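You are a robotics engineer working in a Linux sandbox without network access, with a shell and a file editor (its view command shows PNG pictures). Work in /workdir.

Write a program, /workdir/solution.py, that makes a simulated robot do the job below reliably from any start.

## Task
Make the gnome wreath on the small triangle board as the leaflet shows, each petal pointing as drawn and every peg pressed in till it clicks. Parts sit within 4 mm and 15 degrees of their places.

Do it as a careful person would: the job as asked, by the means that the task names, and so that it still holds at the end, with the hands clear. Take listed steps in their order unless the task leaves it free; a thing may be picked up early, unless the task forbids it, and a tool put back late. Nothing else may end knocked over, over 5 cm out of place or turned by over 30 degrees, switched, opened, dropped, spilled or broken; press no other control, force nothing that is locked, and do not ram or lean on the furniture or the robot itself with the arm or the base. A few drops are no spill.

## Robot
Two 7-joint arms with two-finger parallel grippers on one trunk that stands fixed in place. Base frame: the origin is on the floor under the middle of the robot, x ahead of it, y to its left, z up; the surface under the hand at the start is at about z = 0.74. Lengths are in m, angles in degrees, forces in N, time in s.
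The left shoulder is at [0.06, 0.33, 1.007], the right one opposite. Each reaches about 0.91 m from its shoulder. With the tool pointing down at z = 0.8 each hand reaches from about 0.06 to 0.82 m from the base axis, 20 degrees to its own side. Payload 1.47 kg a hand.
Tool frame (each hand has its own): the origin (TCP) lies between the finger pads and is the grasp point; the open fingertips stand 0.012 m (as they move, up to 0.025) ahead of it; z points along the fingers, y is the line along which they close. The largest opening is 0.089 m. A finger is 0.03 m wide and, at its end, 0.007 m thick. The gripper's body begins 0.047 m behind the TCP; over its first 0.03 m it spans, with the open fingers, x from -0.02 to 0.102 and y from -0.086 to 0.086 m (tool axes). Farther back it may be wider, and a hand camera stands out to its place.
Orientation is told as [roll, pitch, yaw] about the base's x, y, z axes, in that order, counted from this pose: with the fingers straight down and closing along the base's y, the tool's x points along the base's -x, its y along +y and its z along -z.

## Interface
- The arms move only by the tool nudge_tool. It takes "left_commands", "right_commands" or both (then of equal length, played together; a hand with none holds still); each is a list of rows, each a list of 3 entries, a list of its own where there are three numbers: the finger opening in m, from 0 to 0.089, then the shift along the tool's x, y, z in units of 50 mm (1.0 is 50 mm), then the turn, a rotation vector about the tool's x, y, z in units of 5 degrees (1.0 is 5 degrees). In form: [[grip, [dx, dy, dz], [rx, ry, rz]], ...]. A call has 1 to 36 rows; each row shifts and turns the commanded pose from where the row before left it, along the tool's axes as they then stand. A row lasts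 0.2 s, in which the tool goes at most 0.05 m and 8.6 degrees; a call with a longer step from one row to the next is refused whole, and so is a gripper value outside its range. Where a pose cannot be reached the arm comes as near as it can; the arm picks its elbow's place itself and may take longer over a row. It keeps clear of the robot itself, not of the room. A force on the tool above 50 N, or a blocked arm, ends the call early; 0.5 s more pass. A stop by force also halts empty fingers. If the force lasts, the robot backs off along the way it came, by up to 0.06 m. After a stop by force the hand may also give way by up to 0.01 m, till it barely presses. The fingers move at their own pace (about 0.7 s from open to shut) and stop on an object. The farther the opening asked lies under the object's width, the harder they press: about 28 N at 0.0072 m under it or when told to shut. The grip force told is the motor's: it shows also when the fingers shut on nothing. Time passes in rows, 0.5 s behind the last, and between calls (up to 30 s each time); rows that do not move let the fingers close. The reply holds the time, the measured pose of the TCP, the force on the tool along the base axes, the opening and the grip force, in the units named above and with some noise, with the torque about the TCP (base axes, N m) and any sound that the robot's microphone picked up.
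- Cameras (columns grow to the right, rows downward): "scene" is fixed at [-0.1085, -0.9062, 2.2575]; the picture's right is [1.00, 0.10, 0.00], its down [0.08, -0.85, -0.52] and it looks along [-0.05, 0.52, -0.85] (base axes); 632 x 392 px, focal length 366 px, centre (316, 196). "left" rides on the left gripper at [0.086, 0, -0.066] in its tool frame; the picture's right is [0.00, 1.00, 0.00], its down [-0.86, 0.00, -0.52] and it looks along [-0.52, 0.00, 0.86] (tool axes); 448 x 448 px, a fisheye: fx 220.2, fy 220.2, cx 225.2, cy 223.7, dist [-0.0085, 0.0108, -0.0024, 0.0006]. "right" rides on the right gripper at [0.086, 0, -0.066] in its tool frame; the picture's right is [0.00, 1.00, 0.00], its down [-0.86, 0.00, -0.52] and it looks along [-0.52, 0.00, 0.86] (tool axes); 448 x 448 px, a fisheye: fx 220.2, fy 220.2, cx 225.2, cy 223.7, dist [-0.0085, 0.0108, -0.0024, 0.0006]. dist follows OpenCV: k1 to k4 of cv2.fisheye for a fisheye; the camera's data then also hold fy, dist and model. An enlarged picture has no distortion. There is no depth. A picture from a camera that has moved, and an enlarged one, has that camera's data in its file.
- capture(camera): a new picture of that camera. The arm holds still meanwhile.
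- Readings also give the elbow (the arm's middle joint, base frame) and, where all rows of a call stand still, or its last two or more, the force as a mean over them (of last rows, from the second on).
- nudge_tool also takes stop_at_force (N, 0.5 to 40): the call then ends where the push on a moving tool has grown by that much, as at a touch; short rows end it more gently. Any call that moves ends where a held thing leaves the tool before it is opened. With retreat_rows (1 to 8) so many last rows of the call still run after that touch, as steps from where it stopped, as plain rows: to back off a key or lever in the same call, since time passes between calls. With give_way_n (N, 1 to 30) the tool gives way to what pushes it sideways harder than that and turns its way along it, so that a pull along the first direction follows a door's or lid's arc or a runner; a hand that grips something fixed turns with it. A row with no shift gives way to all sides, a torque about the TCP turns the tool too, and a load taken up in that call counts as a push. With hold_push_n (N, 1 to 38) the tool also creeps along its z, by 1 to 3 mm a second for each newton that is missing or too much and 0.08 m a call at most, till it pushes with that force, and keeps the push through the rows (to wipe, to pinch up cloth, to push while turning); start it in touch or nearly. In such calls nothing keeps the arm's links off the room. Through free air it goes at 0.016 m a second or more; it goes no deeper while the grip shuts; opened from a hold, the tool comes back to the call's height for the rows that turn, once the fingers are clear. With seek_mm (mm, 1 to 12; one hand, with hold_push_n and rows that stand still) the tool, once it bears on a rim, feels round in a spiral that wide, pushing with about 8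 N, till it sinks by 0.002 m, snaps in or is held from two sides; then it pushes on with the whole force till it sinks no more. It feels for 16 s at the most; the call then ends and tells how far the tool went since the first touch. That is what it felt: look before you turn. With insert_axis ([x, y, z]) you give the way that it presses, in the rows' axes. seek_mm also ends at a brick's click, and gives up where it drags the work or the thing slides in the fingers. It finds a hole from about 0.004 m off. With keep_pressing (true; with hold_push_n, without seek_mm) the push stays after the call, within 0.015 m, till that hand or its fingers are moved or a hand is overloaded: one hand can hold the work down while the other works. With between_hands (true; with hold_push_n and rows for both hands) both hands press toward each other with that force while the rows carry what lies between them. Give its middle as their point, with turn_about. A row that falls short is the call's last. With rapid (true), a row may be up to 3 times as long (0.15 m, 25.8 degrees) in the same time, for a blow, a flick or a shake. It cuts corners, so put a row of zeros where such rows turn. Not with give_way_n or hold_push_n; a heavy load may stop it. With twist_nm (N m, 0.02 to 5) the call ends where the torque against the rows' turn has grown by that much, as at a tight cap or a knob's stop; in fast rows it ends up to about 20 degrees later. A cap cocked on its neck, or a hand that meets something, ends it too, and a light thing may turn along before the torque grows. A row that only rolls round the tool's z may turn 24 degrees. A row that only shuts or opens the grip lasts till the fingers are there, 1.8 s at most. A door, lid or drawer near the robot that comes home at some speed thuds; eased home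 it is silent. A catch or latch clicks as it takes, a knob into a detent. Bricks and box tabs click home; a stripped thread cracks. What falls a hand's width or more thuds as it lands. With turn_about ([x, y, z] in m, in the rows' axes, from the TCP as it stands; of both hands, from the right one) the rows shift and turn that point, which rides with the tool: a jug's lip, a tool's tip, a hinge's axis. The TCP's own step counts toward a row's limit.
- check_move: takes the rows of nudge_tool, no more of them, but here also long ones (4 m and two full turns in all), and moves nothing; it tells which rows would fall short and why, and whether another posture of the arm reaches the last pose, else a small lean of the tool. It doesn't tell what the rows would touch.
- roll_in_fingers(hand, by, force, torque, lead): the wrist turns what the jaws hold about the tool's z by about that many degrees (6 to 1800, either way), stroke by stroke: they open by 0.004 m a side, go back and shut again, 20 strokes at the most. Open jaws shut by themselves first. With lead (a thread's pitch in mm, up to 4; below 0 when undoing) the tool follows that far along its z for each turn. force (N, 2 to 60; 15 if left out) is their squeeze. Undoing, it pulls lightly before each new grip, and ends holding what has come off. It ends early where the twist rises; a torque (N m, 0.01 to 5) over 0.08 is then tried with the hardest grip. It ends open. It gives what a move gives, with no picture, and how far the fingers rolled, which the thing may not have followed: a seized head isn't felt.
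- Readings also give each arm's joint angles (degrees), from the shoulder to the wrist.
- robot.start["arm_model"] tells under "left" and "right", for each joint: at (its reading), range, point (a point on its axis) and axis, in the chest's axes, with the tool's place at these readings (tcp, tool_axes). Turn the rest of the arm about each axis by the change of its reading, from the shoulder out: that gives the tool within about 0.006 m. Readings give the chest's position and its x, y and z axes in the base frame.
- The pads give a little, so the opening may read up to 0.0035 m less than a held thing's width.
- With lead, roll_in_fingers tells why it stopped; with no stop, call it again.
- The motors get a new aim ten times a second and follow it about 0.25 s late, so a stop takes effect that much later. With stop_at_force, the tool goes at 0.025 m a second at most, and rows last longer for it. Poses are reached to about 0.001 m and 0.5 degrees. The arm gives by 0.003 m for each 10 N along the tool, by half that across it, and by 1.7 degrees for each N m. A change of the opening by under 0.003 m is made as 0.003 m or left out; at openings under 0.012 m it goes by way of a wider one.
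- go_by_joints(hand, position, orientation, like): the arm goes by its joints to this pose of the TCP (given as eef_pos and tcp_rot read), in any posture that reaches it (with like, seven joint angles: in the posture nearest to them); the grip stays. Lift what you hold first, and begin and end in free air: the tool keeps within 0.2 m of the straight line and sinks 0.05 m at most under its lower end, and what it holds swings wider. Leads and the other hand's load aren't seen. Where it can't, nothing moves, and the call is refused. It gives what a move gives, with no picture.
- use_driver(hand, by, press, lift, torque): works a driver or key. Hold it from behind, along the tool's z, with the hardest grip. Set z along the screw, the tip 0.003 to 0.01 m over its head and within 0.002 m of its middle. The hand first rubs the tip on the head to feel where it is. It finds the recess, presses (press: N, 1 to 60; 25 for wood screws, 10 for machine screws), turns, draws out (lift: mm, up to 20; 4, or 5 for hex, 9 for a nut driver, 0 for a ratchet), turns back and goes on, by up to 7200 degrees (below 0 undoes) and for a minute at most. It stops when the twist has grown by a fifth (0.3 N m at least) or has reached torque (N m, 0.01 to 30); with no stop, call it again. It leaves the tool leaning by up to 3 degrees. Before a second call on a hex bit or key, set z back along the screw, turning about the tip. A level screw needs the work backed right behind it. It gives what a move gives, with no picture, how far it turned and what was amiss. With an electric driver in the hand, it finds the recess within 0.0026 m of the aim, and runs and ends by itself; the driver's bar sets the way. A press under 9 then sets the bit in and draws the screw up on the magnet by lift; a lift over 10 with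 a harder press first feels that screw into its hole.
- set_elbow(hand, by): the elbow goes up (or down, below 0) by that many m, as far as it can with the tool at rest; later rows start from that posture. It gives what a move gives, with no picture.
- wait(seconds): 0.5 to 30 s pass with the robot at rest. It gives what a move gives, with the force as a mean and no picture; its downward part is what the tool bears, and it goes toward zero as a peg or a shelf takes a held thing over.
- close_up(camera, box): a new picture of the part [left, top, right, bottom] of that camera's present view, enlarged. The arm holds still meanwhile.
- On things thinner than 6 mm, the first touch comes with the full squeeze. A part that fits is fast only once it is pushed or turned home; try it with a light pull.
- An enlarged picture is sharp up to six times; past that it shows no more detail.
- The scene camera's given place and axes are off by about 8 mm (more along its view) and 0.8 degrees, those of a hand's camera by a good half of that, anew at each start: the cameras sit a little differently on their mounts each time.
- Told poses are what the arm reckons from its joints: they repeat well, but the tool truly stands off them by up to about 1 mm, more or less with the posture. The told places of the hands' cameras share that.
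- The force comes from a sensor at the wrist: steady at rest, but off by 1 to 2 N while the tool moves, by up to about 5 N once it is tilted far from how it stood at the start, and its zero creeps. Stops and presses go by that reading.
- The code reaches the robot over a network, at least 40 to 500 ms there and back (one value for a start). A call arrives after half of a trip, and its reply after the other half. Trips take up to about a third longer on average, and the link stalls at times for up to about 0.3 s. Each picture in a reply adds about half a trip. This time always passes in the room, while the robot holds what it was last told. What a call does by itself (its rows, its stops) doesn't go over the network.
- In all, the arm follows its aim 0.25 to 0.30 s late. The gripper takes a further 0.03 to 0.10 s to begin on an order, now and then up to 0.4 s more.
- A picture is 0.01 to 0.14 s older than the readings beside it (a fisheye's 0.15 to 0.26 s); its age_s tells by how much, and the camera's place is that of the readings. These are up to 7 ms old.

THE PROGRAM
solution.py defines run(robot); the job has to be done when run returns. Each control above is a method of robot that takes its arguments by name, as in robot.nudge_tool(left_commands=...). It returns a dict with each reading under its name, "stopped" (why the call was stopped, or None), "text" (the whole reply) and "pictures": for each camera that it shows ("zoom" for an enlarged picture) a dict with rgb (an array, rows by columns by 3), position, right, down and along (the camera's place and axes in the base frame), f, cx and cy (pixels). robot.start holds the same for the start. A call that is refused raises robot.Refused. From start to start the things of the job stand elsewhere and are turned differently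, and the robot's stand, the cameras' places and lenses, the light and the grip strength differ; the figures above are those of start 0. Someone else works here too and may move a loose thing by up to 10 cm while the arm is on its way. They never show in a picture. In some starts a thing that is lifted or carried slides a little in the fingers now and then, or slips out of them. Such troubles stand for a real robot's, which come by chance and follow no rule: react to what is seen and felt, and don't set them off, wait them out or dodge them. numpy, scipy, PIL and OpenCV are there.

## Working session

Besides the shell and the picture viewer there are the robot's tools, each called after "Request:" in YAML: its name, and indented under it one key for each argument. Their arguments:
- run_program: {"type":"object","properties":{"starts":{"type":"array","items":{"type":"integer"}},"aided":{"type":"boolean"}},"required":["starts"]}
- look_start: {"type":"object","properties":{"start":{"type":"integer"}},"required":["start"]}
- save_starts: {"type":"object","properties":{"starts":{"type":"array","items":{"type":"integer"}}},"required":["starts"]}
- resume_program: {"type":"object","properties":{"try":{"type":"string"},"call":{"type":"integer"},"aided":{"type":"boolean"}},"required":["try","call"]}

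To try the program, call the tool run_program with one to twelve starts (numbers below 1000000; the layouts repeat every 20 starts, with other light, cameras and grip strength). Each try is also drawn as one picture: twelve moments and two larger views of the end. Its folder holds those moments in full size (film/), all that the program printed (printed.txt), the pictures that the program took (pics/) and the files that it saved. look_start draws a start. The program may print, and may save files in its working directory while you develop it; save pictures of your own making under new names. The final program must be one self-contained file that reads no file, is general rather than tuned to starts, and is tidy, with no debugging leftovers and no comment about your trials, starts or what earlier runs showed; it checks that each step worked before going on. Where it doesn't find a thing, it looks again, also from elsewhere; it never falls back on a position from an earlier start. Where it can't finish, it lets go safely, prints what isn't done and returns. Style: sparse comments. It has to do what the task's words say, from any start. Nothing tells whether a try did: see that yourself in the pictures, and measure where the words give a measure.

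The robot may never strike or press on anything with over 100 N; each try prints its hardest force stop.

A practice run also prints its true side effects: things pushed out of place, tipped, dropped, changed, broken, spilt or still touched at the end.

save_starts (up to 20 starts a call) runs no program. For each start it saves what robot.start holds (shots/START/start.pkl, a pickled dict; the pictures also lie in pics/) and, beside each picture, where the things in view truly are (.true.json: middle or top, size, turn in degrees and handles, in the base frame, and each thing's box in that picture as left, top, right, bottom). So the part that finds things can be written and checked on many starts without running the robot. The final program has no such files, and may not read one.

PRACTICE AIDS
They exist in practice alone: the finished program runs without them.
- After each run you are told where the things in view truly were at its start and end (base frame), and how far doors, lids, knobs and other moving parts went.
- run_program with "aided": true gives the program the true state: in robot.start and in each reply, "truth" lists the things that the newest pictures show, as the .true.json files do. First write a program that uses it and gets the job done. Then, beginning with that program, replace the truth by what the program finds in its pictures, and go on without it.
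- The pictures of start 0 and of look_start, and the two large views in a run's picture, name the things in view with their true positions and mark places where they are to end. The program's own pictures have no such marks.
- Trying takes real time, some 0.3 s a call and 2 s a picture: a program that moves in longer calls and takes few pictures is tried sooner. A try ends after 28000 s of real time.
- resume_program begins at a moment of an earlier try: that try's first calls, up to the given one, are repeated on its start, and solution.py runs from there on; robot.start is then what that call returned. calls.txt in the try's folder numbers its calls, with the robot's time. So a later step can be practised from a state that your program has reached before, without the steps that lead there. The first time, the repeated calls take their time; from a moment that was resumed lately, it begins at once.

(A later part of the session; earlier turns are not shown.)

```bash
cd /workdir && cat src/f_models.py src/g_scan.py src/h_setup.py
```

```text
# ---------------------------------------------------------------- the kit and its parts
# Sizes are in millimetres. The board's frame has its origin on top, between the brim's holes,
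# with y toward the tip. A part's frame has its origin at the foot, with the peg along -z.

TABLE_HEIGHT = 0.74
TABLE = -22.2 * MM
PEG = 11 * MM
LEAF_ROOT, LEAF_TIP = np.array([6.5, 0, 15.1]), np.array([84.0, 0, 49.0])
LEAF_AXIS = unit(LEAF_TIP - LEAF_ROOT)
LEAF_NORMAL = np.cross(LEAF_AXIS, Y)


def peg(x=0):
    return lathe((-11.2, 0.7), (-7.7, 3), (2, 3), sides=12, at=(x, 0))


def ball(radius, height):
    return directions(140) * radius * 1.008 + height * Z


def petal(colour):
    sections = [(0, 7, 3), (0.22, 15.5, 3.8), (0.36, 19.5, 4.2), (0.5, 21.5, 4.1), (0.64, 20, 3.8),
                (0.78, 15.5, 2.7), (0.9, 8.6, 1.5), (1, 1.2, 0.5)]
    ring = lathe((0, 1), sides=8)
    leaf = np.vstack([LEAF_ROOT + s * (LEAF_TIP - LEAF_ROOT) + ring[:, :1] * wide * Y + ring[:, 1:2] * thick * LEAF_NORMAL
                      for s, wide, thick in sections])
    return Solid(lathe((0, 8.5), (22.6, 8.5)), leaf, peg(), contrasts=[colour, colour, WHITE])


def snowflake():
    arm = box((-2.7, 2.7), (0, 24), (0.8, 3.6))
    twigs = [box((-1.9, 1.9), (0, 7.4), (0.8, 3.6)) @ rot(Z * side).T + 15 * Y for side in (-1, 1)]
    blue = [piece @ rot(Z * k * 60 * DEG).T for k in range(6) for piece in [arm] + twigs]
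    knob = lathe((1, 7.3), (10.5, 7.3), (14, 6.3), (16.8, 3.6), (17.8, 0.1))
    return Solid(*blue, knob, peg(), contrasts=[BLUE] * 18 + [WHITE] * 2)


def brim():
    body = np.vstack([box((-82.5, 82.5), (-12, 12), (35, 34)), box((-83.5, 83.5), (-15.5, 15.5), (6, 30)),
                      box((-79, 79), (-12, 12), (0, 1))])
    return Solid(body, peg(-40), peg(40))


SOLIDS = {
    'white petal': petal(WHITE),
    'red petal': petal(RED),
    'brim': brim(),
    'nose': Solid(ball(20.8, 20.5), peg(), contrasts=[PEACH, WHITE]),
    'pompom': Solid(ball(19.4, 24), lathe((0, 6), (10, 6)), peg()),
    'snowflake': snowflake(),
}

TOPS = {'white petal': 22.6, 'red petal': 22.6, 'brim': 35, 'nose': 41.3, 'pompom': 43.4, 'snowflake': 17.8}


def seat(x, y, z=0, turn=0):
    return pose(rot(Z * turn * DEG), np.array([x, y, z]) * MM)


def row(turn, *spots):
    return [seat(side * x, y, turn=turn) for x, y in spots for side in ((1, -1) if x else (1,))]


# The leaflet's steps, in their order.
STEPS = [
    ('white petal', row(-90, (0, -146), (44, -134), (88, -121))),
    ('white petal', row(-90, (22, -94), (66, -81))),
    ('brim', [seat(0, 0)]),
    ('nose', [seat(0, -43)]),
    ('white petal', row(-90, (54, -41))),
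    ('red petal', row(90, (23, 75))),
    ('red petal', row(90, (0, 35), (46, 35))),
    ('pompom', [seat(0, 182)]),
    ('snowflake', [seat(0, 0, 35)]),
]
PLACES = [(kind, place) for kind, places in STEPS for place in places]

HOLES = np.array([T[:3, 3] for kind, T in PLACES if kind not in ('brim', 'snowflake')] + [X * 0.04, X * -0.04])

HOLDERS = (
    [('white petal', seat(x, -259.8, 1, -90)) for x in range(-135, 136, 54)]
    + [('white petal', seat(x, -366.8, 1, -90)) for x in range(-108, 109, 54)]
    + [('red petal', seat(x, 336, 1, 90)) for x in range(-120, 121, 60)]
    + [('brim', seat(55, 270.5, 1)), ('nose', seat(-105, 270.5, 1)),
       ('pompom', seat(-110, 193, 1)), ('snowflake', seat(110, 193, 1))])

HOLDER_HOLES = np.array([apply(T, X * x) for kind, T in HOLDERS for x in ((-0.04, 0.04) if kind == 'brim' else (0,))])

BOARD = Solid(np.vstack([lathe((-13, 10), (0, 10), at=at) for at in ((118, -150.6), (-118, -150.6), (7, 188), (-7, 188))]))

RACKS = Solid(
    box((-164.5, 164.5), (-451, 428), (-22, -13)),
    box((-148, 148), (-273, -247), (-13, 1)), box((-148, 148), (-298.5, -292), (-13, 27.5)),
    box((-121, 121), (-380, -354), (-13, 1)), box((-121, 121), (-405.5, -399), (-13, 27.5)),
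    box((-133, 133), (323, 349), (-13, 1)), box((-133, 133), (368, 374.5), (-13, 27.5)),
    box((-125, 125), (257.5, 284), (-13, 1)),
    box((-123, -97), (180, 206), (-13, 1)), box((97, 123), (180, 206), (-13, 1)))

# The least share of its outline and of its colour that the pictures must show of a part.
EVIDENCE = {'white petal': (0.4, 0.5), 'red petal': (0.4, 0.6), 'brim': (0.45, 0.7), 'nose': (0.3, 0.7),
            'pompom': (0.24, 0.6), 'snowflake': (0.3, 0.4)}


def has_colour(kind, tones):
    red, yellow = tones[..., 1], tones[..., 2]
    if kind == 'red petal':
        return red > 0.7
    if kind == 'snowflake':
        return (red < -0.08) & (yellow < -0.04)
    if kind == 'nose':
        return (red > 0.12) & (red < 0.6) & (red - yellow > -0.07)
    return (np.abs(red) < 0.13) & (np.abs(yellow) < 0.2)


# ---------------------------------------------------------------- finding things

def edge_map(view, level, cell, low, high):
    """The picture's edge directions as laid on a level plane, and that map's corner."""
    height = view.eye[2] - level
    low = np.maximum(np.minimum(low, view.eye[:2] + 1.5 * (low - view.eye[:2])), view.eye[:2] - height)
    high = np.minimum(np.maximum(high, view.eye[:2] + 1.5 * (high - view.eye[:2])), view.eye[:2] + height)
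    if np.any(high - low < 10 * cell):
        return None
    spots = np.dstack(np.meshgrid(np.arange(low[0], high[0], cell), np.arange(low[1], high[1], cell), [level]))
    soft = cv2.GaussianBlur(np.log(view.light) @ TONES, (0, 0), 1.3 * cell * view.f / height)
    flat = view.sample(soft @ np.float32([[1, 0], [0, 1.2], [0, 1.2]]), spots)
    slopes = np.dstack([cv2.Sobel(flat, -1, 1, 0), cv2.Sobel(flat, -1, 0, 1)]) / np.float32(8 * cell / MM)
    size = np.linalg.norm(slopes, axis=-1) + 1e-6
    peak = cv2.dilate(size, np.ones((5, 5), np.uint8))
    seen = view.holds(view.project(spots), 2) & (np.linalg.norm(spots - view.eye, axis=-1) < 1.42 * height)
    slopes *= (seen * (size / peak) ** 1.2 / np.hypot(size, 0.02))[..., None]
    return slopes, np.dstack([(slopes ** 2).sum(-1), seen]).astype(np.float32), low


def edge_cloud(views, low, high, table, cell):
    """Points in space where the pictures agree on an edge: a sweep of level planes, strip by strip."""
    if high[1] - low[1] > 0.3:
        cut = (low[1] + high[1]) / 2
        strips = (low, np.array([high[0], cut])), (np.array([low[0], cut]), high)
        return np.vstack([edge_cloud(views, *strip, table, cell) for strip in strips])
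    maps = [(view.eye, edge_map(view, table, cell, low, high)) for view in views]
    size = np.ceil((high - low) / cell).astype(int)
    best, heights = np.zeros((2, size[1], size[0]), np.float32)
    for z in table + np.arange(-1.5, 85, 1.5) * MM:
        total, tally = np.zeros((size[1], size[0], 4), np.float32), np.zeros((size[1], size[0], 2), np.float32)
        for eye, (slopes, counts, corner) in (entry for entry in maps if entry[1]):
            scale = (eye[2] - table) / (eye[2] - z)
            offset = (eye[:2] + scale * (low - eye[:2]) - corner) / cell
            first = np.clip(-offset / scale, 0, size).astype(int)
            last = np.clip((counts.shape[1::-1] - offset) / scale, 0, size).astype(int)
            if np.all(last > first):
                M = np.c_[scale * np.eye(2), offset + scale * first]
                for source, target in ((slopes, total), (counts, tally)):
                    target[first[1]:last[1], first[0]:last[0]] += cv2.warpAffine(
                        source, M, (last - first).tolist(), flags=cv2.INTER_LINEAR | cv2.WARP_INVERSE_MAP)
        pairs = tally[..., 1] * (tally[..., 1] - 1)
        agreement = cv2.GaussianBlur((np.einsum('ijk,ijk->ij', total, total) - tally[..., 0]) / (pairs + 4), (0, 0), 0.8)
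        heights[agreement > best] = z
        best = np.maximum(best, agreement)
    rows, cols = np.nonzero((best > 0.17) & (best > 0.87 * cv2.dilate(best, np.ones((3, 3), np.uint8))))
    return np.c_[low[0] + cell * cols, low[1] + cell * rows, heights[rows, cols]]


def clumps(points, gap, least):
    """The groups of at least so many points that hang together, the largest first."""
    pairs = cKDTree(points).query_pairs(gap, output_type='ndarray')
    links = coo_matrix((np.ones(len(pairs)), pairs.T), shape=(len(points),) * 2)
    labels = connected_components(links, directed=False)[1]
    counts = np.bincount(labels)
    return [points[labels == k] for k in np.argsort(-counts) if counts[k] >= least]


@lru_cache(maxsize=None)
def outlines(solid):
    """The solid's silhouette from every side, padded to one length, with weights."""
    sides = directions(250)
    found = [solid.outline(solid.middle + 0.25 * side, solid.radius / 10)[0] - solid.middle for side in sides]
    count = max(map(len, found))
    return (sides, np.array([np.resize(points, (count, 3)) for points in found]),
            np.array([np.arange(count) < len(points) for points in found]))


def guesses(solid, cloud, clump, table, starts=500):
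    """Poses whose silhouettes from above lie along the cloud, at the clump; the best first."""
    cell, chance = 2 * MM, np.random.default_rng(len(cloud))
    low = cloud.min(0) - 0.02
    grid = np.full(np.ceil((cloud.max(0) + 0.02 - low) / cell).astype(int), -1)
    grid[tuple(((cloud - low) / cell).astype(int).T)] = np.arange(len(cloud))
    nearest = grid[tuple(ndimage.distance_transform_edt(grid < 0, return_distances=False, return_indices=True))]
    sides, shapes, valid = outlines(solid)
    seeds = clump[chance.integers(len(clump), size=60)]
    seeds = np.array([cloud[np.linalg.norm(cloud - seed, axis=1) < solid.radius].mean(0) for seed in seeds])
    p = seeds[chance.integers(60, size=starts)] + chance.normal(0, 4 * MM, (starts, 3))
    R = Rotation.from_quat(chance.normal(size=(starts, 4))).as_matrix()
    for k, soft in enumerate(np.geomspace(8 * MM, 1.8 * MM, 18)):
        side = (R[:, 2] @ sides.T).argmax(1)
        points = shapes[side] @ R.transpose(0, 2, 1) + p[:, None]
        cells = np.clip(((points - low) / cell).astype(int), 0, np.array(grid.shape) - 1)
        pull = cloud[nearest[cells[..., 0], cells[..., 1], cells[..., 2]]] - points
        match = valid[side] / (1 + (pull ** 2).sum(-1) / soft ** 2)
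        sunk = np.maximum(table - (points[..., 2]).min(1), 0)
        merit = (match - 0.45 * valid[side]).sum(1) - sunk / MM
        weights = (match ** 2 / (match ** 2).sum(1, keepdims=True))[..., None]
        centre = (weights * points).sum(1)
        arms = points - centre[:, None]
        spread = (weights * arms).transpose(0, 2, 1) @ arms
        inertia = np.trace(spread, axis1=1, axis2=2)[:, None, None] * np.eye(3) - spread + 1e-6 * np.eye(3)
        turn = np.linalg.solve(inertia, (weights * np.cross(arms, pull)).sum(1)[..., None])[..., 0]
        step = Rotation.from_rotvec(1.5 * turn).as_matrix()
        R, p = step @ R, (step @ (p - centre)[..., None])[..., 0] + centre + 1.5 * (weights * pull).sum(1)
        keep = np.argsort(-merit)[:len(p) // 2 if k in (3, 7) else len(p)]
        R, p = R[keep], p[keep]
    return [pose(r, middle - r @ solid.middle) for r, middle in zip(R, p)]


def alike(solid, A, B, tolerance):
    """Whether the solid fills much the same space at both poses."""
    probes = np.vstack([piece[[0, len(piece) // 2, -1]] for piece in solid.pieces])
    return solid.distance(apply(inv(B) @ A, probes)).max() < tolerance


def colour_share(kind, T, views, screens):
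    """How much of what the pictures show at this pose has the part's colour."""
    points = apply(T, SOLIDS[kind].skin[::5])
    votes = [[False]]
    for view in views:
        seen = points[in_sight(view, points, screens)]
        if len(seen):
            votes.append(has_colour(kind, view.tones_at(seen)))
    return np.concatenate(votes).mean()


def beside_colour(kind, cloud, views):
    """The cloud's points that most pictures show next to the part's colour."""
    votes, counts = np.zeros((2, len(cloud)))
    for view in views if len(cloud) else []:
        size = 2 * int(2.5 * MM * view.f / (view.eye[2] - cloud[0, 2]) + 0.5) + 1
        mask = cv2.medianBlur(has_colour(kind, view.tones(view.light)).astype(np.uint8), 3)
        seen = view.holds(view.project(cloud))
        if seen.any():
            votes[seen] += view.sample(cv2.dilate(mask, np.ones((size, size), np.uint8)), cloud[seen, None])[:, 0]
            counts[seen] += 1
    return cloud[votes > 0.6 * counts]


def from_above(views, point):
    return [view for view in views if angle(view.eye - point, Z) < 42 * DEG and view.holds(view.project(point), 10)]


def distinct(solid, poses, count):
    chosen = []
    for T in poses:
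        if len(chosen) < count and not any(alike(solid, T, other, 4 * MM) for other in chosen):
            chosen.append(T)
    return chosen


# ---------------------------------------------------------------- getting one's bearings

def holes_seen(view, near):
    return dark_dots(view, 6.5 * MM * view.f / np.linalg.norm(view.eye - near))


def find_board(hands):
    """The board's rough pose, from the pattern of its holes."""
    for x, y in ((0.45, 0), (0.45, 0.18), (0.45, -0.18), (0.6, 0), (0.35, 0.1), (0.35, -0.1)):
        arm = hands.left if y >= 0 else hands.right
        guess = shift([x, y, TABLE_HEIGHT - TABLE])
        arm.other.park()
        arm.move(arm.facing(guess[:3, 3], arm.sign * 90 * DEG, 0.38, 20 * DEG), rest=2)
        view = arm.look(guess[:3, 3], 0.25)
        dots = holes_seen(view, guess[:3, 3])
        if len(dots) >= 10:
            board, count = max((match_pattern(view.on_level(dots, guess[2, 3] + rise), HOLES, 4 * MM)
                                for rise in (0, -0.015, 0.015)), key=lambda match: match[1])
            if count >= 12:
                return board
    raise Setback("the board isn't in sight")


def slanted_views(arm, target):
    away = heading(arm.bearing(target))
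    views = []
    for turn, lean in ((20, 0 * Z), (110, 25 * away), (110, -25 * away), (200, 30 * np.cross(away, Z))):
        arm.move(arm.facing(target, arm.bearing(target) + arm.sign * turn * DEG, 0.24, 15 * DEG, lean * DEG), rest=2)
        views.append(arm.look(target, 0.16))
    return views


def scan_side(arm, kit):
    """Pictures straight down over this arm's half of the table."""
    side = arm.sign * np.sign(kit[1, 1])
    views = []
    for lane, x in enumerate((0.21, 0.09, -0.03, -0.15)):
        eyes = [apply(kit, [x + 0.025 * (-1) ** k, side * (0.06 * (1 - lane % 2) + 0.12 * k), 0.29]) for k in range(5)]
        views += arm.fly_over(eyes[::-1] if lane % 2 else eyes)
    return views


def calibrate(arm, views, board):
    """Fits the camera's seat on the hand and its tint; returns the board's pose as this arm sees it."""
    dots = [holes_seen(view, board[:3, 3]) for view in views]

    def level(x):
        return pose(rot(Z * x[9]), x[6:9])

    def misses(x, pairs):
        for view in views:
            view.set_mount(CAMERA_MOUNT @ twist(x))
        errors = [(view.project(apply(level(x), holes)) - pixels).ravel() for view, holes, pixels in pairs]
        return np.concatenate(errors + [x[:3] / 0.02, x[3:6] / 0.05])

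    x = np.r_[np.zeros(6), board[:3, 3], rotvec(board)[2]]
    for tolerance in (18, 10, 4, 2):
        pairs = []
        for view, pixels in zip(views, dots):
            miss, nearest = cKDTree(view.on_level(pixels, x[8])).query(apply(level(x), HOLES))
            pairs.append((view, HOLES[miss < tolerance * MM], pixels[nearest[miss < tolerance * MM]]))
        x = least_squares(misses, x, loss='soft_l1', f_scale=0.3, x_scale=1e-3, args=(pairs,)).x
        misses(x, pairs)
    if sum(len(holes) for _, holes, _ in pairs) < 40:
        raise Setback("too few of the board's holes are seen")
    arm.mount, arm.cast = CAMERA_MOUNT @ twist(x), colour_cast(views[:4], level(x))
    for view in views:
        view.cast = arm.cast
    return level(x)
```

```bash
cd /workdir && cat src/a_core.py src/b_shapes.py src/c_arm.py
```

```text
"""Builds the gnome wreath: finds the kit and its parts with the hand cameras, plans grasps and
hand-overs against a model of the table, and presses each peg in until it clicks."""
from collections import namedtuple
from contextlib import suppress
from functools import cached_property, lru_cache

import cv2
import numpy as np
from scipy import ndimage
from scipy.optimize import least_squares
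from scipy.sparse import coo_matrix
from scipy.sparse.csgraph import connected_components
from scipy.spatial import ConvexHull, cKDTree
from scipy.spatial.transform import Rotation

MM = 0.001
DEG = np.pi / 180
X, Y, Z = np.eye(3)


# ---------------------------------------------------------------- geometry

def unit(v):
    return v / (np.linalg.norm(v, axis=-1, keepdims=True) + 1e-12)


def rot(v):
    return cv2.Rodrigues(np.asarray(v, float))[0]


def rotvec(R):
    return cv2.Rodrigues(np.ascontiguousarray(R[:3, :3]))[0].ravel()


def pose(R=None, p=(0, 0, 0)):
    T = np.eye(4)
    T[:3, 3] = p
    if R is not None:
        T[:3, :3] = R
    return T


def shift(p):
    return pose(None, p)


def twist(v):
    """Pose from a shift and a rotation vector."""
    return pose(rot(v[3:6]), v[:3])


def inv(T):
    return pose(T[:3, :3].T, -T[:3, :3].T @ T[:3, 3])


def apply(T, points):
    return np.asarray(points) @ T[:3, :3].T + T[:3, 3]


def blend(A, B, share):
    step = inv(A) @ B
    return A @ twist(share * np.r_[step[:3, 3], rotvec(step)])


def between(a, b):
    """The smallest rotation vector that turns direction a into b."""
    axis = np.cross(a, b)
    if np.linalg.norm(axis) < 1e-9:
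        axis = np.cross(a, X if abs(a[0]) < 0.9 else Y)
    return unit(axis) * np.arccos(np.clip(a @ b, -1, 1))


def angle(a, b):
    return np.arccos(np.clip(unit(a) @ unit(b), -1, 1))


def wrap(a):
    return (a + np.pi) % (2 * np.pi) - np.pi


def heading(yaw):
    return np.array([np.cos(yaw), np.sin(yaw), 0.0])


TOOL_DOWN = np.diag([-1.0, 1.0, -1.0])


def tool_rotation(yaw, lean=(0, 0, 0)):
    return rot(lean) @ rot(Z * yaw) @ TOOL_DOWN


def yaw_and_lean(R):
    lean = between(-Z, R[:3, 2])
    flat = rot(-lean) @ R[:3, :3] @ TOOL_DOWN
    return np.arctan2(flat[1, 0], flat[0, 0]), lean


def from_rpy(rpy):
    r, p, y = np.radians(rpy)
    return rot(Z * y) @ rot(Y * p) @ rot(X * r) @ TOOL_DOWN


def to_rpy(R):
    M = R[:3, :3] @ TOOL_DOWN
    return np.degrees([np.arctan2(M[2, 1], M[2, 2]), -np.arcsin(np.clip(M[2, 0], -1, 1)),
                       np.arctan2(M[1, 0], M[0, 0])]).tolist()


# ---------------------------------------------------------------- shapes

def across(axis):
    u = unit(np.cross(axis, X if abs(axis[0]) < 0.9 else Y))
    return u, np.cross(axis, u)


def directions(count):
    """Unit vectors spread evenly over the sphere."""
    z = 1 - (2 * np.arange(count) + 1) / count
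    turn = np.arange(count) * np.pi * (3 - np.sqrt(5))
    return np.c_[np.sqrt(1 - z * z) * np.cos(turn), np.sqrt(1 - z * z) * np.sin(turn), z]


def thin_out(points, spacing):
    return points[np.unique(np.round(points / spacing), axis=0, return_index=True)[1]]


def box(xs, ys, zs):
    return np.array([(x, y, z) for x in xs for y in ys for z in zs], float)


def lathe(*rings, sides=16, at=(0, 0)):
    """Corners of a body of revolution about z, from (height, radius) pairs."""
    turn = np.arange(sides) * 2 * np.pi / sides
    return np.vstack([np.c_[at[0] + r * np.cos(turn), at[1] + r * np.sin(turn), np.full(sides, z)] for z, r in rings])


# How each colour stands out from the wood and the table, in the tones of View.tones.
WHITE, RED, BLUE, PEACH = (0.45, -1.0, -1.7), (0.0, 1.5, -0.5), (0.0, -1.2, -1.0), (0.0, 2.0, -2.0)


class Solid:
    """A union of convex pieces, each given by its corners in millimetres."""

    def __init__(self, *pieces, contrasts=None):
        self.contrasts = np.array(contrasts or [WHITE] * len(pieces))
        self.hulls = [ConvexHull(piece * MM) for piece in pieces]
        self.pieces = [hull.points[hull.vertices] for hull in self.hulls]
        self.corners = np.vstack(self.pieces)
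        self.middle = (self.corners.min(0) + self.corners.max(0)) / 2
        self.radius = np.linalg.norm(self.corners - self.middle, axis=1).max()
        planes = [np.unique(hull.equations.round(7), axis=0) for hull in self.hulls]
        ends = np.cumsum([len(p) for p in planes])
        self.spans = [slice(end - len(p), end) for p, end in zip(planes, ends)]
        self.normals, self.offsets = np.split(np.vstack(planes).astype(np.float32), [3], axis=1)

    def most(self, values):
        """The greatest of each piece's values, given one row of them for each plane."""
        return np.array([values[span].max(0) for span in self.spans])

    def distance(self, points):
        """How far the points lie outside, at least; below zero inside."""
        return self.most(self.normals @ np.float32(points.T) + self.offsets).min(0)

    def entry(self, eye, points):
        """Where the rays from the eye enter, as a share of the way to the points."""
        closing = self.normals @ np.float32((points - eye).T)
        share = -(self.normals @ np.float32(eye[:, None]) + self.offsets) / np.where(closing == 0, 1e-12, closing)
        enters = self.most(np.where(closing < 0, share, 0))
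        leaves = -self.most(np.where(closing < 0, -np.inf, -share))
        return np.where((enters < leaves) & (enters > 0), enters, np.inf).min(0)

    def outline(self, eye, spacing):
        """Points of the silhouette seen from the eye, their outward normals and their contrasts."""
        axis = unit(self.middle - eye)
        plane = np.array(across(axis)).T
        points, normals = [], []
        for corners in self.pieces:
            flat = (corners - eye) @ plane / ((corners - eye) @ axis)[:, None]
            order = cv2.convexHull(flat.astype(np.float32), returnPoints=False)[:, 0]
            sides = np.roll(corners[order], -1, 0) - corners[order]
            lengths = np.linalg.norm(np.cross(sides, axis), axis=1)
            marks = np.arange(min(spacing, lengths.sum()) / 2, lengths.sum(), spacing)
            k = np.searchsorted(np.cumsum(lengths), marks)
            points.append(corners[order][k] + sides[k] * (1 - (np.cumsum(lengths)[k] - marks) / lengths[k])[:, None])
            normals.append(unit(np.cross(sides[k], points[-1] - eye)))
        contrasts = np.repeat(self.contrasts, [len(p) for p in points], axis=0)
        points, normals = np.vstack(points), np.vstack(normals)
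        free = np.isinf(self.entry(eye, points + 0.6 * MM * normals))
        return points[free], normals[free], contrasts[free]

    def squashed(self, tool, share):
        """The solid as it looks when fingers at this pose pinch it to a share of its width."""
        pinch = tool @ np.diag([1, share, 1, 1]) @ inv(tool)
        return Solid(*[apply(pinch, piece) / MM for piece in self.pieces], contrasts=self.contrasts.tolist())

    @cached_property
    def skin(self):
        """Points all over the surface."""
        corners = np.vstack([hull.points[hull.simplices] for hull in self.hulls])
        areas = np.linalg.norm(np.cross(corners[:, 1] - corners[:, 0], corners[:, 2] - corners[:, 0]), axis=1) / 2
        chance = np.random.default_rng(0)
        picks = chance.choice(len(areas), int(areas.sum() / (1.5 * MM) ** 2), p=areas / areas.sum())
        points = np.einsum('ij,ijk->ik', chance.dirichlet([0.7] * 3, len(picks)), corners[picks])
        points = thin_out(np.vstack([self.corners, points]), 3 * MM)
        return points[self.distance(points) > -0.5 * MM]


def fingertip(width):
    """How far the fingertips stand ahead of the TCP at this opening."""
    return np.sqrt(0.055 ** 2 - (width / 2 - 0.0078) ** 2) - 0.030


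@lru_cache(maxsize=None)
def gripper_at(millimetres):
    w, tip = millimetres / 2, fingertip(millimetres * MM) / MM
    finger = [box((-16, 16), (w, w + 7.5), (tip - 40, tip)),
              box((-9, 9), (w, w + 14.5), (tip - 40, tip - 9)),
              np.vstack([box((-16, 16), (w + 4, w + 20), (tip - 53, tip - 39)),
                         box((-16, 16), (4, 58 + 0.63 * w), (-62, -42))])]
    return Solid(*finger, *[piece * [1, -1, 1] for piece in finger],
                 box((-21, 21), (-46, 46), (-130, -47)), box((0, 112), (-32, 32), (-110, -58)),
                 box((-59, -20), (-20, 20), (-126, -84)), box((-45, 45), (-48, 48), (-300, -105)))


def gripper(width):
    return gripper_at(int(round(width / MM)))


# ---------------------------------------------------------------- arms

FULL_OPEN = 0.089
GIVE_PER_NEWTON = np.array([0.3, 0.3, 0.5]) * MM
REST_JOINTS = [-35, -22, 0, 124, 0, 78, -125]


def roll_between(start, goal):
    return wrap(yaw_and_lean(goal)[0] - yaw_and_lean(start)[0])


def straight_way(start, goal, roll, count):
    (yaw, lean), last_lean = yaw_and_lean(start), yaw_and_lean(goal)[1]
    return [pose(tool_rotation(yaw + s * roll, lean + s * (last_lean - lean)), (1 - s) * start[:3, 3] + s * goal[:3, 3])
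            for s in np.arange(1, count + 1) / count]


class Setback(Exception):
    """A step that didn't work as meant."""


class Kinematics:
    def __init__(self, model, chest):
        self.zero = np.radians(model['at'])
        self.limits = np.radians(model['range'])
        self.points = apply(chest, model['point'])
        self.axes = unit(np.array(model['axis']) @ chest[:3, :3].T)
        self.tool = chest @ pose(rot(rotvec(np.array(model['tool_axes']).T)), model['tcp'])
        self.shoulder = self.points[0]

    def forward(self, q):
        R, t = np.eye(3), np.zeros(3)
        points, axes = np.empty((7, 3)), np.empty((7, 3))
        for k in range(7):
            points[k], axes[k] = R @ self.points[k] + t, R @ self.axes[k]
            R = R @ rot(self.axes[k] * (q[k] - self.zero[k]))
            t = points[k] - R @ self.points[k]
        return pose(R, t) @ self.tool, points, axes

    def solve(self, goal, q):
        """Joint angles near q that reach the goal, or None. The wrist's roll is left unlimited."""
        low, high = np.r_[self.limits[:6, 0] + 0.06, -np.inf], np.r_[self.limits[:6, 1] - 0.06, np.inf]
        for _ in range(25):
            T, points, axes = self.forward(q)
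            error = np.r_[goal[:3, 3] - T[:3, 3], 0.3 * rotvec(goal[:3, :3] @ T[:3, :3].T)]
            if np.linalg.norm(error) < MM:
                return q
            J = np.r_[np.cross(axes, T[:3, 3] - points).T, 0.3 * axes.T]
            for _ in range(2):
                step = J.T @ np.linalg.solve(J @ J.T + 2e-4 * np.eye(6), error)
                J = J * ~((q <= low) & (step < 0) | (q >= high) & (step > 0))
            q = np.clip(q + step * min(1.0, 0.5 / np.abs(step).max()), low, high)
        return None


class Arm:
    def __init__(self, hands, side):
        self.hands, self.side = hands, side
        self.sign = 1 if side == 'left' else -1
        start = hands.robot.start
        chest = pose(np.array(start['chest axes']).T, start['chest position'])
        self.kin = Kinematics(start['arm_model'][side], chest)
        self.mount, self.cast = CAMERA_MOUNT, np.zeros(3)
        self.opening = FULL_OPEN
        self.read(start)
        self.aim, self.idle_force = self.T, self.force
        self.part = self.grasp = None
        self.rest = pose(tool_rotation(self.sign * 90 * DEG), [0.36, self.sign * 0.54, 1.05])

    @property
    def other(self):
        return self.hands.left if self.side == 'right' else self.hands.right

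    @property
    def bulk(self):
        """The corners of the hand and of its load, in the tool's frame."""
        load = [apply(inv(self.grasp.G), self.part.solid.corners)] if self.part else []
        return np.vstack([gripper(max(self.width, self.opening)).corners] + load)

    def read(self, reply):
        self.T = pose(from_rpy(reply[self.side + '_tcp_rot']), reply[self.side + '_eef_pos'])
        self.q = np.radians(reply[self.side + '_joint angles'])
        self.width = reply[self.side + '_grip_width']
        self.force = np.array(reply[self.side + '_force'])

    def joints_at(self, goal, start, q):
        """The joint angles after the straight way from start to goal, with no limit to the wrist's roll."""
        for T in straight_way(start, goal, 0, 3):
            q = self.kin.solve(T, q)
            if q is None:
                return None
        return q + np.eye(7)[6] * self.sign * roll_between(start, goal)

    def strain(self, T):
        """How awkward the pose is for this arm; infinite out of reach."""
        q = self.joints_at(T, self.rest, np.radians(REST_JOINTS))
        if q is None:
            return np.inf
        elbow, wrist, roll = np.degrees([q[3], q[5], abs(wrap(q[6]))])
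        return (max(roll - 125, 0) / 30) ** 2 + (max(50 - elbow, elbow - 155, 0) / 15) ** 2 + (max(15 - wrist, wrist - 140, 0) / 25) ** 2

    def over(self, T, level):
        """The pose raised to this level, and drawn in as far as the arm needs."""
        raised, inward = shift(Z * max(level - T[2, 3], 0)) @ T, -heading(self.bearing(T[:3, 3]))
        for pull in (0, 0.03, 0.06, 0.1, 0.15) if level > T[2, 3] else ():
            q = self.joints_at(shift(pull * inward) @ raised, self.rest, np.radians(REST_JOINTS))
            if q is not None and q[3] > 35 * DEG:
                return shift(pull * inward) @ raised
        return raised

    def path(self, start, goal, step=0.04):
        """Poses on the straight way to the goal, rolling the way that the wrist allows."""
        roll, length = roll_between(start, goal), np.linalg.norm(goal[:3, 3] - start[:3, 3])
        lean = np.linalg.norm(yaw_and_lean(goal)[1] - yaw_and_lean(start)[1])
        if np.hypot(roll, lean) > 10 * DEG or length > 0.15:
            q = self.joints_at(goal, self.aim, self.q)
            wrist = self.q[6] + self.sign * roll if q is None else q[6]
            if abs(wrist) > 185 * DEG:
                roll -= 2 * np.pi * np.sign(wrist) * self.sign
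        return straight_way(start, goal, roll, int(np.ceil(max(length / step, (abs(roll) + lean) / (8.3 * DEG), 1))))

    def rows(self, poses):
        rows, last = [], self.aim
        for T in poses:
            step = inv(last) @ T
            rows.append([self.opening, (step[:3, 3] / 0.05).tolist(), (rotvec(step) / (5 * DEG)).tolist()])
            last = T
        return rows

    def play(self, poses, **options):
        """Sends the poses as rows; tells whether they all ran without a stop."""
        for batch in (poses[k:k + 36] for k in range(0, len(poses), 36)):
            reply = self.hands.call('nudge_tool', **{self.side + '_commands': self.rows(batch)}, **options)
            # The rows are steps from the robot's own aim, which can only be guessed from the readings.
            upset = reply['stopped'] or 'out of reach' in reply['text'] or 'hold_push_n' in options
            self.aim = self.T if upset else blend(batch[-1], self.T, 0.4)
            if self.part and self.width < 0.5 * MM:
                raise Setback(f'the {self.part.kind} slipped out')
            if reply['stopped']:
                return False
        return True

    def is_at(self, T, distance=3 * MM, turn=2 * DEG):
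        error = inv(self.T) @ T
        return np.linalg.norm(error[:3, 3]) < distance and np.linalg.norm(rotvec(error)) < turn

    def move(self, goal, step=0.04, rest=0, **options):
        return self.play(self.path(self.aim, goal, step) + [goal] * rest, **options)

    def back_off(self, distance):
        return self.move(self.aim @ shift(-distance * Z), step=0.025)

    def touch_down(self, goal):
        self.idle_force = self.force
        self.move(goal, step=2.5 * MM, stop_at_force=6)

    def bear_down(self, newtons):
        """Lets the arm's own give bring the force to so much, straight down."""
        goal = shift((self.force - self.idle_force - newtons * Z) * GIVE_PER_NEWTON) @ self.aim
        if self.move(goal, rest=1):
            self.aim = goal

    def push_home(self, goal, most=38):
        """Pushes down ever harder till it clicks, but only gently while well above the goal."""
        clicks = self.hands.clicks
        self.touch_down(goal)
        for _ in range(12):
            push, height = (self.force - self.idle_force)[2], (self.T - goal)[2, 3] / MM
            limit = min(most, np.interp(height, (5, 7, 16, 20), (most, 7, 7, -5)))
            if self.hands.clicks > clicks or height < -6 or push > limit:
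                break
            self.bear_down(min(push + 9, limit + 5))
        if push > 3:
            self.move(self.T, rest=1)
        self.aim = self.T

    def set_opening(self, opening):
        self.opening = float(np.clip(opening, 0, FULL_OPEN))
        return self.play([self.aim] * 3)

    def look(self, target, radius):
        """An enlarged picture of what lies within radius of the target."""
        q = apply(inv(self.T @ self.mount), target)
        lens = self.hands.robot.start['pictures'][self.side]
        centre = np.array([lens['cx'], lens['cy']])
        half = np.clip(lens['f'] * np.arctan(radius / np.linalg.norm(q)), 38, 135)
        offset = unit(q[:2]) * min(lens['f'] * angle(q, Z), 180)
        while np.hypot(*(np.abs(offset) + half)) > 243 or np.abs(offset).max() + half > 218:
            offset, half = 0.99 * offset, max(0.97 * half, 38)
        box = [int(v) for v in np.r_[centre + offset - half, centre + offset + half]]
        reply = self.hands.call('close_up', camera=self.side, box=box)
        hands = [(arm.T, arm.width) for arm in (self, self.other)]
        return View(reply['pictures']['zoom'], self.side, self.T, self.mount, hands, self.cast)

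    def facing(self, target, yaw, distance, slant, lean=(0, 0, 0)):
        """The tool pose that puts the target this far from the camera, slant off the tool's axis."""
        R = tool_rotation(yaw, lean)
        seen = CAMERA_MOUNT[:3, 3] + distance * np.array([-np.sin(slant), 0, np.cos(slant)])
        return pose(R, target - R @ seen)

    def bearing(self, point):
        d = point - self.kin.shoulder
        return np.arctan2(d[1], d[0])

    def upright(self, point, yaw):
        """The upright tool pose nearest to the point within easy reach."""
        out = (point - self.kin.shoulder) * [1, 1, 0]
        return pose(tool_rotation(yaw), point - out + unit(out) * np.clip(np.linalg.norm(out), 0.24, 0.665))

    def fly_over(self, eyes):
        """Pictures straight down from these places, at the yaw that reaches them best."""
        def poses(yaw):
            return [eye - tool_rotation(yaw) @ CAMERA_MOUNT[:3, 3] for eye in eyes]

        def strain(yaw):
            out = np.linalg.norm((poses(yaw) - self.kin.shoulder)[:, :2], axis=1)
            return max(0, out.max() - 0.62) + max(0, 0.28 - out.min()) + 0.01 * abs(wrap(yaw - yaw_and_lean(self.aim)[0]))

        yaw = min(self.sign * np.arange(0, 271, 30) * DEG, key=strain)
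        views = []
        for point in poses(yaw):
            self.move(self.upright(point, yaw), rest=2)
            views.append(self.look((self.T @ self.mount)[:3, 3] - 0.3 * Z, 0.16))
        return views

    def ring(self, point):
        """Upright poses that take the camera round the point, in the order that suits the wrist."""
        poses = [self.upright(point, self.sign * yaw * DEG) for yaw in range(10, 291, 70)]
        return poses[::-1] if self.q[6] > 0 else poses

    @property
    def is_twisted(self):
        return abs(self.q[2]) > 55 * DEG or self.q[1] < -50 * DEG

    def repose(self, control, **arguments):
        """Asks for a change of posture, which the job can do without."""
        with suppress(Setback):
            self.hands.call(control, hand=self.side, **arguments)
            self.aim = self.T

    def raise_elbow(self):
        """The elbow drifts sideways from move to move, till the shoulder would turn over."""
        if abs(self.kin.forward(self.q)[2][3] @ Z) > 0.35:
            self.repose('set_elbow', by=0.3)

    def park(self):
        """Goes out of the way and back to its usual posture."""
        if not self.is_at(self.rest, 0.02):
            self.move(self.rest)
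        if np.abs(self.q - np.radians(REST_JOINTS)).max() > 30 * DEG:
            self.repose('go_by_joints', position=self.rest[:3, 3].tolist(), orientation=to_rpy(self.rest), like=REST_JOINTS)


class Hands:
    def __init__(self, robot):
        self.robot = robot
        self.calls = self.clicks = self.caught = 0
        self.last_pop = np.zeros(3)
        self.left, self.right = Arm(self, 'left'), Arm(self, 'right')

    def __iter__(self):
        return iter((self.left, self.right))

    def call(self, control, **arguments):
        self.calls += 1
        try:
            reply = getattr(self.robot, control)(**arguments)
        except self.robot.Refused as refusal:
            raise Setback(f'{control} was refused ({refusal})') from refusal
        if 'left_eef_pos' in reply:
            for arm in self:
                arm.read(reply)
        heard = str(reply.get('heard'))
        clicks = heard.count('snap') + heard.count('click')
        self.clicks += clicks
        self.caught += clicks - heard.count('pop')
        if 'pop' in heard:
            self.last_pop = min((arm.T[:3, 3] for arm in self), key=lambda point: point[2])
        return reply
```

```bash
cd /workdir && cat src/d_camera.py src/dev_job.py src/dev_log.py data5.py ed.py mk.sh ev.sh lg2.sh
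```

```text
# ---------------------------------------------------------------- cameras

CAMERA_MOUNT = pose(np.array([Y, [-0.8557, 0, -0.5175], [-0.5175, 0, 0.8557]]).T, [0.086, 0, -0.066])

# From the logarithms of the colours to brightness, red over green and green over blue.
TONES = np.array([[0.2, 1, 0], [0.4, -1, 1], [0.4, 0, -1]], np.float32)


class View:
    """An undistorted picture from a hand's camera, with both hands as they stood."""

    def __init__(self, picture, side, tool, mount, hands, cast=(0, 0, 0)):
        self.rgb = np.ascontiguousarray(picture['rgb'])
        self.f = picture['f']
        self.centre = np.array([picture['cx'], picture['cy']]) - 0.5
        self.side, self.tool, self.hands, self.cast = side, tool, hands, cast
        self.size = np.array(self.rgb.shape[1::-1])
        self.set_mount(mount)

    def set_mount(self, mount):
        self.T = self.tool @ mount
        self.eye = self.T[:3, 3]

    def relative_to(self, T):
        """Moves the view into this frame."""
        mount = inv(self.tool) @ self.T
        self.tool, self.hands = inv(T) @ self.tool, [(inv(T) @ tool, width) for tool, width in self.hands]
        self.set_mount(mount)
        return self

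    def local(self, points):
        return (points - self.eye) @ self.T[:3, :3]

    def project(self, points):
        q = self.local(points)
        return self.f * q[..., :2] / np.maximum(q[..., 2:], 1e-3) + self.centre

    def rays(self, pixels):
        q = (np.asarray(pixels) - self.centre) / self.f
        return np.concatenate([q, np.ones_like(q[..., :1])], axis=-1) @ self.T[:3, :3].T

    def on_level(self, pixels, z):
        d = self.rays(pixels)
        return self.eye + d * (z - self.eye[2]) / np.minimum(d[..., 2:], -1e-3)

    @property
    @lru_cache(maxsize=10)
    def light(self):
        return cv2.GaussianBlur(self.rgb.astype(np.float32), (0, 0), 0.8) + 8

    def tones(self, light):
        """Brightness and colour without the camera's tint. Overexposed white stays white."""
        gains = np.array([self.cast[1], 0, -self.cast[2]])
        return np.minimum(np.log(light) - gains, np.log(263) - gains.max()) @ TONES

    def sample(self, picture, points):
        pixels = self.project(points).astype(np.float32).reshape(len(points), -1, 2)
        values = cv2.remap(picture, pixels, None, cv2.INTER_LINEAR, borderMode=cv2.BORDER_REPLICATE)
        return values.reshape(points.shape[:-1] + picture.shape[2:])

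    def tones_at(self, points):
        return self.tones(self.sample(self.light, points[None])[0])

    def holds(self, pixels, margin=0):
        return np.all((pixels >= margin) & (pixels <= self.size - 1 - margin), axis=-1)


def dark_dots(view, diameter):
    """Middles of the dark dots of about this many pixels across on a pale grey ground."""
    smooth = cv2.GaussianBlur(view.rgb.astype(np.float32), (0, 0), 0.7)
    size = 2 * int(diameter * 1.1) + 3
    ground = cv2.morphologyEx(smooth, cv2.MORPH_CLOSE, cv2.getStructuringElement(cv2.MORPH_ELLIPSE, (size, size)))
    depth = 1 - smooth[..., 2] / (ground[..., 2] + 1)
    labels, _ = ndimage.label((depth > 0.3) & (ground[..., 2] > 0.45 * np.median(ground[..., 2])))
    dots = []
    for k, (rows, cols) in enumerate(ndimage.find_objects(labels)):
        blob = labels[rows, cols] == k + 1
        if not 0.12 * diameter ** 2 < blob.sum() < 2.5 * diameter ** 2 or blob.mean() < 0.5:
            continue
        top, left = max(rows.start - 2, 0), max(cols.start - 2, 0)
        weight = np.clip((depth[top:rows.stop + 2, left:cols.stop + 2] - 0.12) / 0.35, 0, 1)
        row, col = ndimage.center_of_mass(weight)
        dots.append((left + col, top + row))
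    return np.array(dots).reshape(-1, 2)


def match_pattern(points, pattern, tolerance):
    """The level pose that lays the most pattern points on the points, and how many it lays."""
    found, model = points[:, 0] + 1j * points[:, 1], pattern[:, 0] + 1j * pattern[:, 1]
    i, j = np.triu_indices(len(found), 1)
    a, b = np.nonzero(np.abs(model[:, None] - model) > 0.07)
    m, n = np.nonzero(np.abs(np.abs(found[i] - found[j])[:, None] - np.abs(model[a] - model[b])) < tolerance)
    if not len(m):
        return None, 0
    turn = np.exp(1j * np.angle((found[j] - found[i])[m] / (model[b] - model[a])[n]))
    origin = (found[i] + found[j])[m] / 2 - turn * (model[a] + model[b])[n] / 2
    laid = origin[:, None] + turn[:, None] * model
    miss = cKDTree(points[:, :2]).query(np.stack([laid.real, laid.imag], -1), distance_upper_bound=tolerance)[0]
    k = np.argmin(np.minimum(miss, tolerance).sum(1))
    T = pose(rot(Z * np.angle(turn[k])), [origin[k].real, origin[k].imag, points[0, 2]])
    return T, int((miss[k] < tolerance).sum())


def colour_cast(views, board):
    """The tint that a camera gives the grey board."""
    spots = apply(board, np.array([(x, y, 0) for x in range(-30, 31, 10) for y in range(-130, 60, 10)]) * MM)
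    tones = [view.tones_at(spots)[view.holds(view.project(spots))] for view in views]
    return np.median(np.vstack(tones), axis=0) * [0, 1, 1]


import traceback
REC = open('rec.pkl', 'wb')
def rec(tag, **k):
    def plain(o):
        if isinstance(o, View):
            return dict(view=True, png=cv2.imencode('.png', o.rgb)[1], f=o.f, cx=o.centre[0] + .5, cy=o.centre[1] + .5, side=o.side, tool=o.tool, mount=inv(o.tool) @ o.T, hands=o.hands, cast=o.cast)
        if isinstance(o, Part): return dict(kind=o.kind, T=o.T, state=o.state)
        if isinstance(o, Scene): return dict(kit=o.kit, board=o.board, parts=plain(o.parts), leaflet=[(s.corners, T) for s, T in o.leaflet], clutter=o.clutter)
        if isinstance(o, Grasp): return o._asdict()
        if isinstance(o, dict): return {k: plain(v) for k, v in o.items()}
        if isinstance(o, (list, tuple)): return [plain(v) for v in o]
        return o
    pickle.dump(dict(tag=tag, call=NCALL[0], **plain(k)), REC); REC.flush()
def gname(g): return 'p%d w%d/%d at%s z%s' % (g.passes, g.width*1000, g.opening*1000, np.round((g.G[:3,3]+g.G[:3,2]*fingertip(g.width))*1000).astype(int).tolist(), np.round(g.G[:3,2],1).tolist())
def delta(A, B, at=0 * Z):
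    return '%s mm %s deg' % (np.round((apply(B, at) - apply(A, at)) / MM, 1).tolist(), np.round(rotvec(B[:3, :3] @ A[:3, :3].T) / DEG).astype(int).tolist())
SEEN = []
_look = Arm.look
def look(self, *a):
    v = _look(self, *a); SEEN.append(v); del SEEN[:-6]; return v
Arm.look = look
LASTFIT = [None]
_track = track
def track(*a, **k):
    LASTFIT[0] = _track(*a, **k); return LASTFIT[0]
_print = print
def print(*a, **k):
    if 'file' in k: return _print(*a, **k)
    log('!!', *a); text = str(a[0]).replace('; trying again', '')[:90]
    if text not in SAID or 'trying' not in a[0]: _print('#%d' % NCALL[0], text)
    SAID.add(text)
    SETBACKS[0] += 1
    if SETBACKS[0] > MAXSET: raise KeyboardInterrupt
SAID = set(); SETBACKS = [0]; MAXSET = 22
def hook(name, before=None, after=None):
    f = getattr(Job, name)
    def g(self, *a, **k):
        state = before(self, *a, **k) if before else None
        try:
            return f(self, *a, **k)
        finally:
            if after: after(self, state, *a, **k)
    setattr(Job, name, g)
hook('take_stock', None, lambda j, s, views: (rec('stock', views=views, scene=j.scene), log('STOCK', sum(p.state == 'racked' for p in j.scene.parts), len(j.scene.parts), j.scene.wanting(), j.scene.board[:3, 3].round(4), [(k, q.round(2).tolist()) for k, q in j.doubts[:3]])))
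hook('fill', lambda j, kind, place: log('=== FILL', kind, (place[:3, 3] / MM).round().tolist()))
hook('examine', lambda j, p: p.T, lambda j, T, p: (rec('examine', views=SEEN[-5:], part=p, before=T, scene=j.scene), log('EXAMINE', p.kind, p.middle.round(3), p.examined, delta(T, p.T))))
hook('look_for', lambda j, *a: len(j.scene.parts), lambda j, n, spot, *a: (rec('lookfor', views=SEEN[-5:], spot=spot, scene=j.scene), log('LOOKFOR', spot.round(3), len(j.scene.parts) - n, j.scene.wanting())))
hook('pick', lambda j, p, arm, g, G: log('PICK', p.kind, p.state, p.middle.round(3), arm.side, gname(g), 'tilt %d skew %d' % (tilt(p.T @ G) / DEG, angle(G[:3, 2], g.G[:3, 2]) / DEG)))
hook('last_look', lambda j, arm, p: p.T, lambda j, T, arm, p: (rec('last', views=SEEN[-1:], part=p, before=T, scene=j.scene), log('LAST %.2f' % LASTFIT[0].score, delta(T, LASTFIT[0].T))))
_fih = fit_in_hand
def fit_in_hand(part, grasp, width, views):
    fit = _fih(part, grasp, width, views)
    rec('inspect', views=views, kind=part.kind, grasp=grasp, fit=fit.T, width=width)
    log('INSPECT %.2f w%.1f' % (fit.score, width / MM), delta(inv(grasp.G), fit.T))
    return fit
hook('drag', lambda j, p: log('DRAG', p.kind, p.middle.round(3)))
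hook('set_down', lambda j, arm: log('SETDOWN', arm.side, arm.part.kind))
hook('tamp', lambda j, p: log('TAMP', p.kind))
hook('hand_over', lambda j, giver, g, T: log('HANDOVER from', giver.side, gname(g), 'tilts %d %d' % (tilt(T @ giver.grasp.G) / DEG, tilt(T @ g.G) / DEG)))
hook('locate_board', lambda j, *a: j.scene.board, lambda j, T, arm, place: (rec('board', views=SEEN[-1:], before=T, scene=j.scene, place=place, held=arm.T @ inv(arm.grasp.G)), log('BOARD %.2f' % LASTFIT[0].score, delta(T, j.scene.board))))
hook('press', lambda j, arm, place, tool: log('PRESS', arm.side, 'tilt %d' % (tilt(tool) / DEG), 'goal', tool[:3, 3].round(4)))
def final_look(j):
    views = j.circle(apply(j.scene.board, [0, -0.05, 0]), 0.2)
    rec('final', views=views, scene=j.scene)
_wind = Job.wind_up
def wind_up(j):
    if not any(a.part for a in j.hands): final_look(j)
    _wind(j)
Job.wind_up = wind_up
_run = run
def run(robot):
    try:
        _run(robot)
    except KeyboardInterrupt:
        _print('too many setbacks')
    except Exception:
        log(traceback.format_exc()); _print(traceback.format_exc()[-500:])


import pickle, time
LOG = open('log.txt', 'w')
def log(*a):
    print(*a, file=LOG, flush=True)
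_call = Hands.call
NCALL = [0]
def _logged(self, control, **k):
    t0 = time.time()
    try:
        r = _call(self, control, **k)
    except Setback as e:
        log('REFUSED', control, str(e)[:200]); raise
    NCALL[0] += 1
    side = k.get('hand') or k.get('camera') or ('left' if 'left_commands' in k else 'right')
    extra = {a: v for a, v in r.items() if not any(a.endswith(e) for e in ('_eef_pos', '_tcp_rot', '_force', '_torque', '_grip_width', '_joint angles', '_elbow', 'mean force')) and a not in ('text', 't', 'pictures', 'truth', 'chest position', 'chest axes', 'stopped') and 'allow' not in a}
    opts = {a: v for a, v in k.items() if not a.endswith('commands') and a not in ('hand', 'camera', 'position', 'orientation', 'like')}
    if control == 'check_move':
        log('   #%d check' % NCALL[0], side[0], r['text'][:300].replace('\n', ' | '))
    elif control == 'close_up':
        log('   #%d pic' % NCALL[0], side[0], '%.1fs' % (time.time() - t0))
    else:
        log('   #%d' % NCALL[0], r.get('t'), control[:5], side[0], len(k.get(side + '_commands', [])), opts or '', r.get(side + '_eef_pos'), r.get(side + '_tcp_rot'), 'F', r.get(side + '_force'), 'w', r.get(side + '_grip_width'),
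            'q', [int(v) for v in r.get(side + '_joint angles', [])], 'e', r.get(side + '_elbow', [0] * 3)[2], extra or '', 'STOP ' + str(r['stopped']) if r.get('stopped') else '', 'SHORT' if 'out of reach' in r['text'] else '', '%.1fs' % (time.time() - t0))
    return r
Hands.call = _logged
def dump(name, obj):
    def plain(o):
        if isinstance(o, View):
            return dict(view=True, rgb=o.rgb, f=o.f, cx=o.centre[0] + .5, cy=o.centre[1] + .5, side=o.side, tool=o.tool, mount=inv(o.tool) @ o.T, hands=o.hands, cast=o.cast)
        if isinstance(o, dict): return {k: plain(v) for k, v in o.items()}
        if isinstance(o, (list, tuple)): return [plain(v) for v in o]
        return o
    pickle.dump(plain(obj), open(name + '.pkl', 'wb'))
exec(open('/workdir/data4.py').read())
def _un(o):
    if isinstance(o,dict):
        if o.get('view') is True:
            o=dict(o); o['rgb']=cv2.imdecode(o['png'],-1); return V(o)
        return {k:_un(v) for k,v in o.items()}
    if isinstance(o,list): return [_un(v) for v in o]
    return o
def recs(run,s,tags=None):
    f=open('/workdir/runs/%s_start%d/rec.pkl'%(run,s),'rb');out=[]
    while True:
        try: r=pickle.load(f)
        except EOFError: break
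        except Exception as e: print(e);break
        if tags is None or r['tag'] in tags: out.append(_un(r))
    return out
def scene_of(d):
    s=Scene(d['kit']);s.board=d['board'];s.clutter=d['clutter']
    s.leaflet=[(Solid(c/MM),T) for c,T in d['leaflet']]
    s.parts=[Part(p['kind'],p['T'],p['state']) for p in d['parts']]
    return s
def delta(A, B, at=0 * Z):
    return '%s mm %s deg' % (np.round((apply(B, at) - apply(A, at)) / MM, 1).tolist(), np.round(rotvec(B[:3, :3] @ A[:3, :3].T) / DEG).astype(int).tolist())
def sub(p,*pairs):
    p='/workdir/src/%s.py'%p;s=open(p).read()
    for a,b in zip(pairs[::2],pairs[1::2]):
        if isinstance(a,tuple): i=s.index(a[0]);j=s.index(a[1],i) if a[1] else len(s);s=s[:i]+b+s[j:]
        else:
            assert s.count(a)==1,(p,a,s.count(a));s=s.replace(a,b)
    open(p,'w').write(s)
./build.sh a_core b_shapes c_arm d_camera e_track f_models g_scan h_setup i_scene j_grasps k_plan l_job "$@"
#!/bin/bash
# compact events with call numbers: ev.sh run start [from to]
awk -v a=${3:-0} -v b=${4:-99999} '/^   #/{n=substr($1,2)+0;next} n>=a&&n<=b{print n,$0}' /workdir/runs/$1_start$2/log.txt | grep -v refused | sed -e 's/, /,/g' -e 's/ petal//' -e 's/ mm / /' -e 's/ deg//' -e 's/\([[ ,-]\)0\.\([0-9]\)/\1.\2/g' -e 's/\.0\([],]\)/\1/g' -e 's/; trying again//' -e 's/HANDOVER from/HO/' -e 's/INSPECT/INS/' -e 's/  */ /g' -e 's/ tilts* / t/' -e 's/ skew 0//' | cut -c1-120
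#!/bin/bash
# compact calls: lg2.sh run start from to
W=400 ./lg.sh $1 $2 $3 $4 | sed -e "s/insert_axis: \[[^]]*\]//" -e 's/ e [0-9.]* */ /' -e 's/the [a-z]* tool went since the first touch/went/' -e 's/stop_at_force: /sf/' -e 's/hold_push_n: /push/' -e 's/seek_mm: /seek/' -e 's/hand out of reach,approached as far as the arm can/OOR/' -e 's/\[0\.\([0-9]\)/[.\1/g' -e 's/,0\.\([0-9]\)/,.\1/g' -e 's/-0\./-./g' -e 's/w 0\./w./' | { if [ -z "$Q" ]; then sed -e 's/q \[[^]]*\]//'; else cat; fi; } | cut -c1-${C:-190}
```

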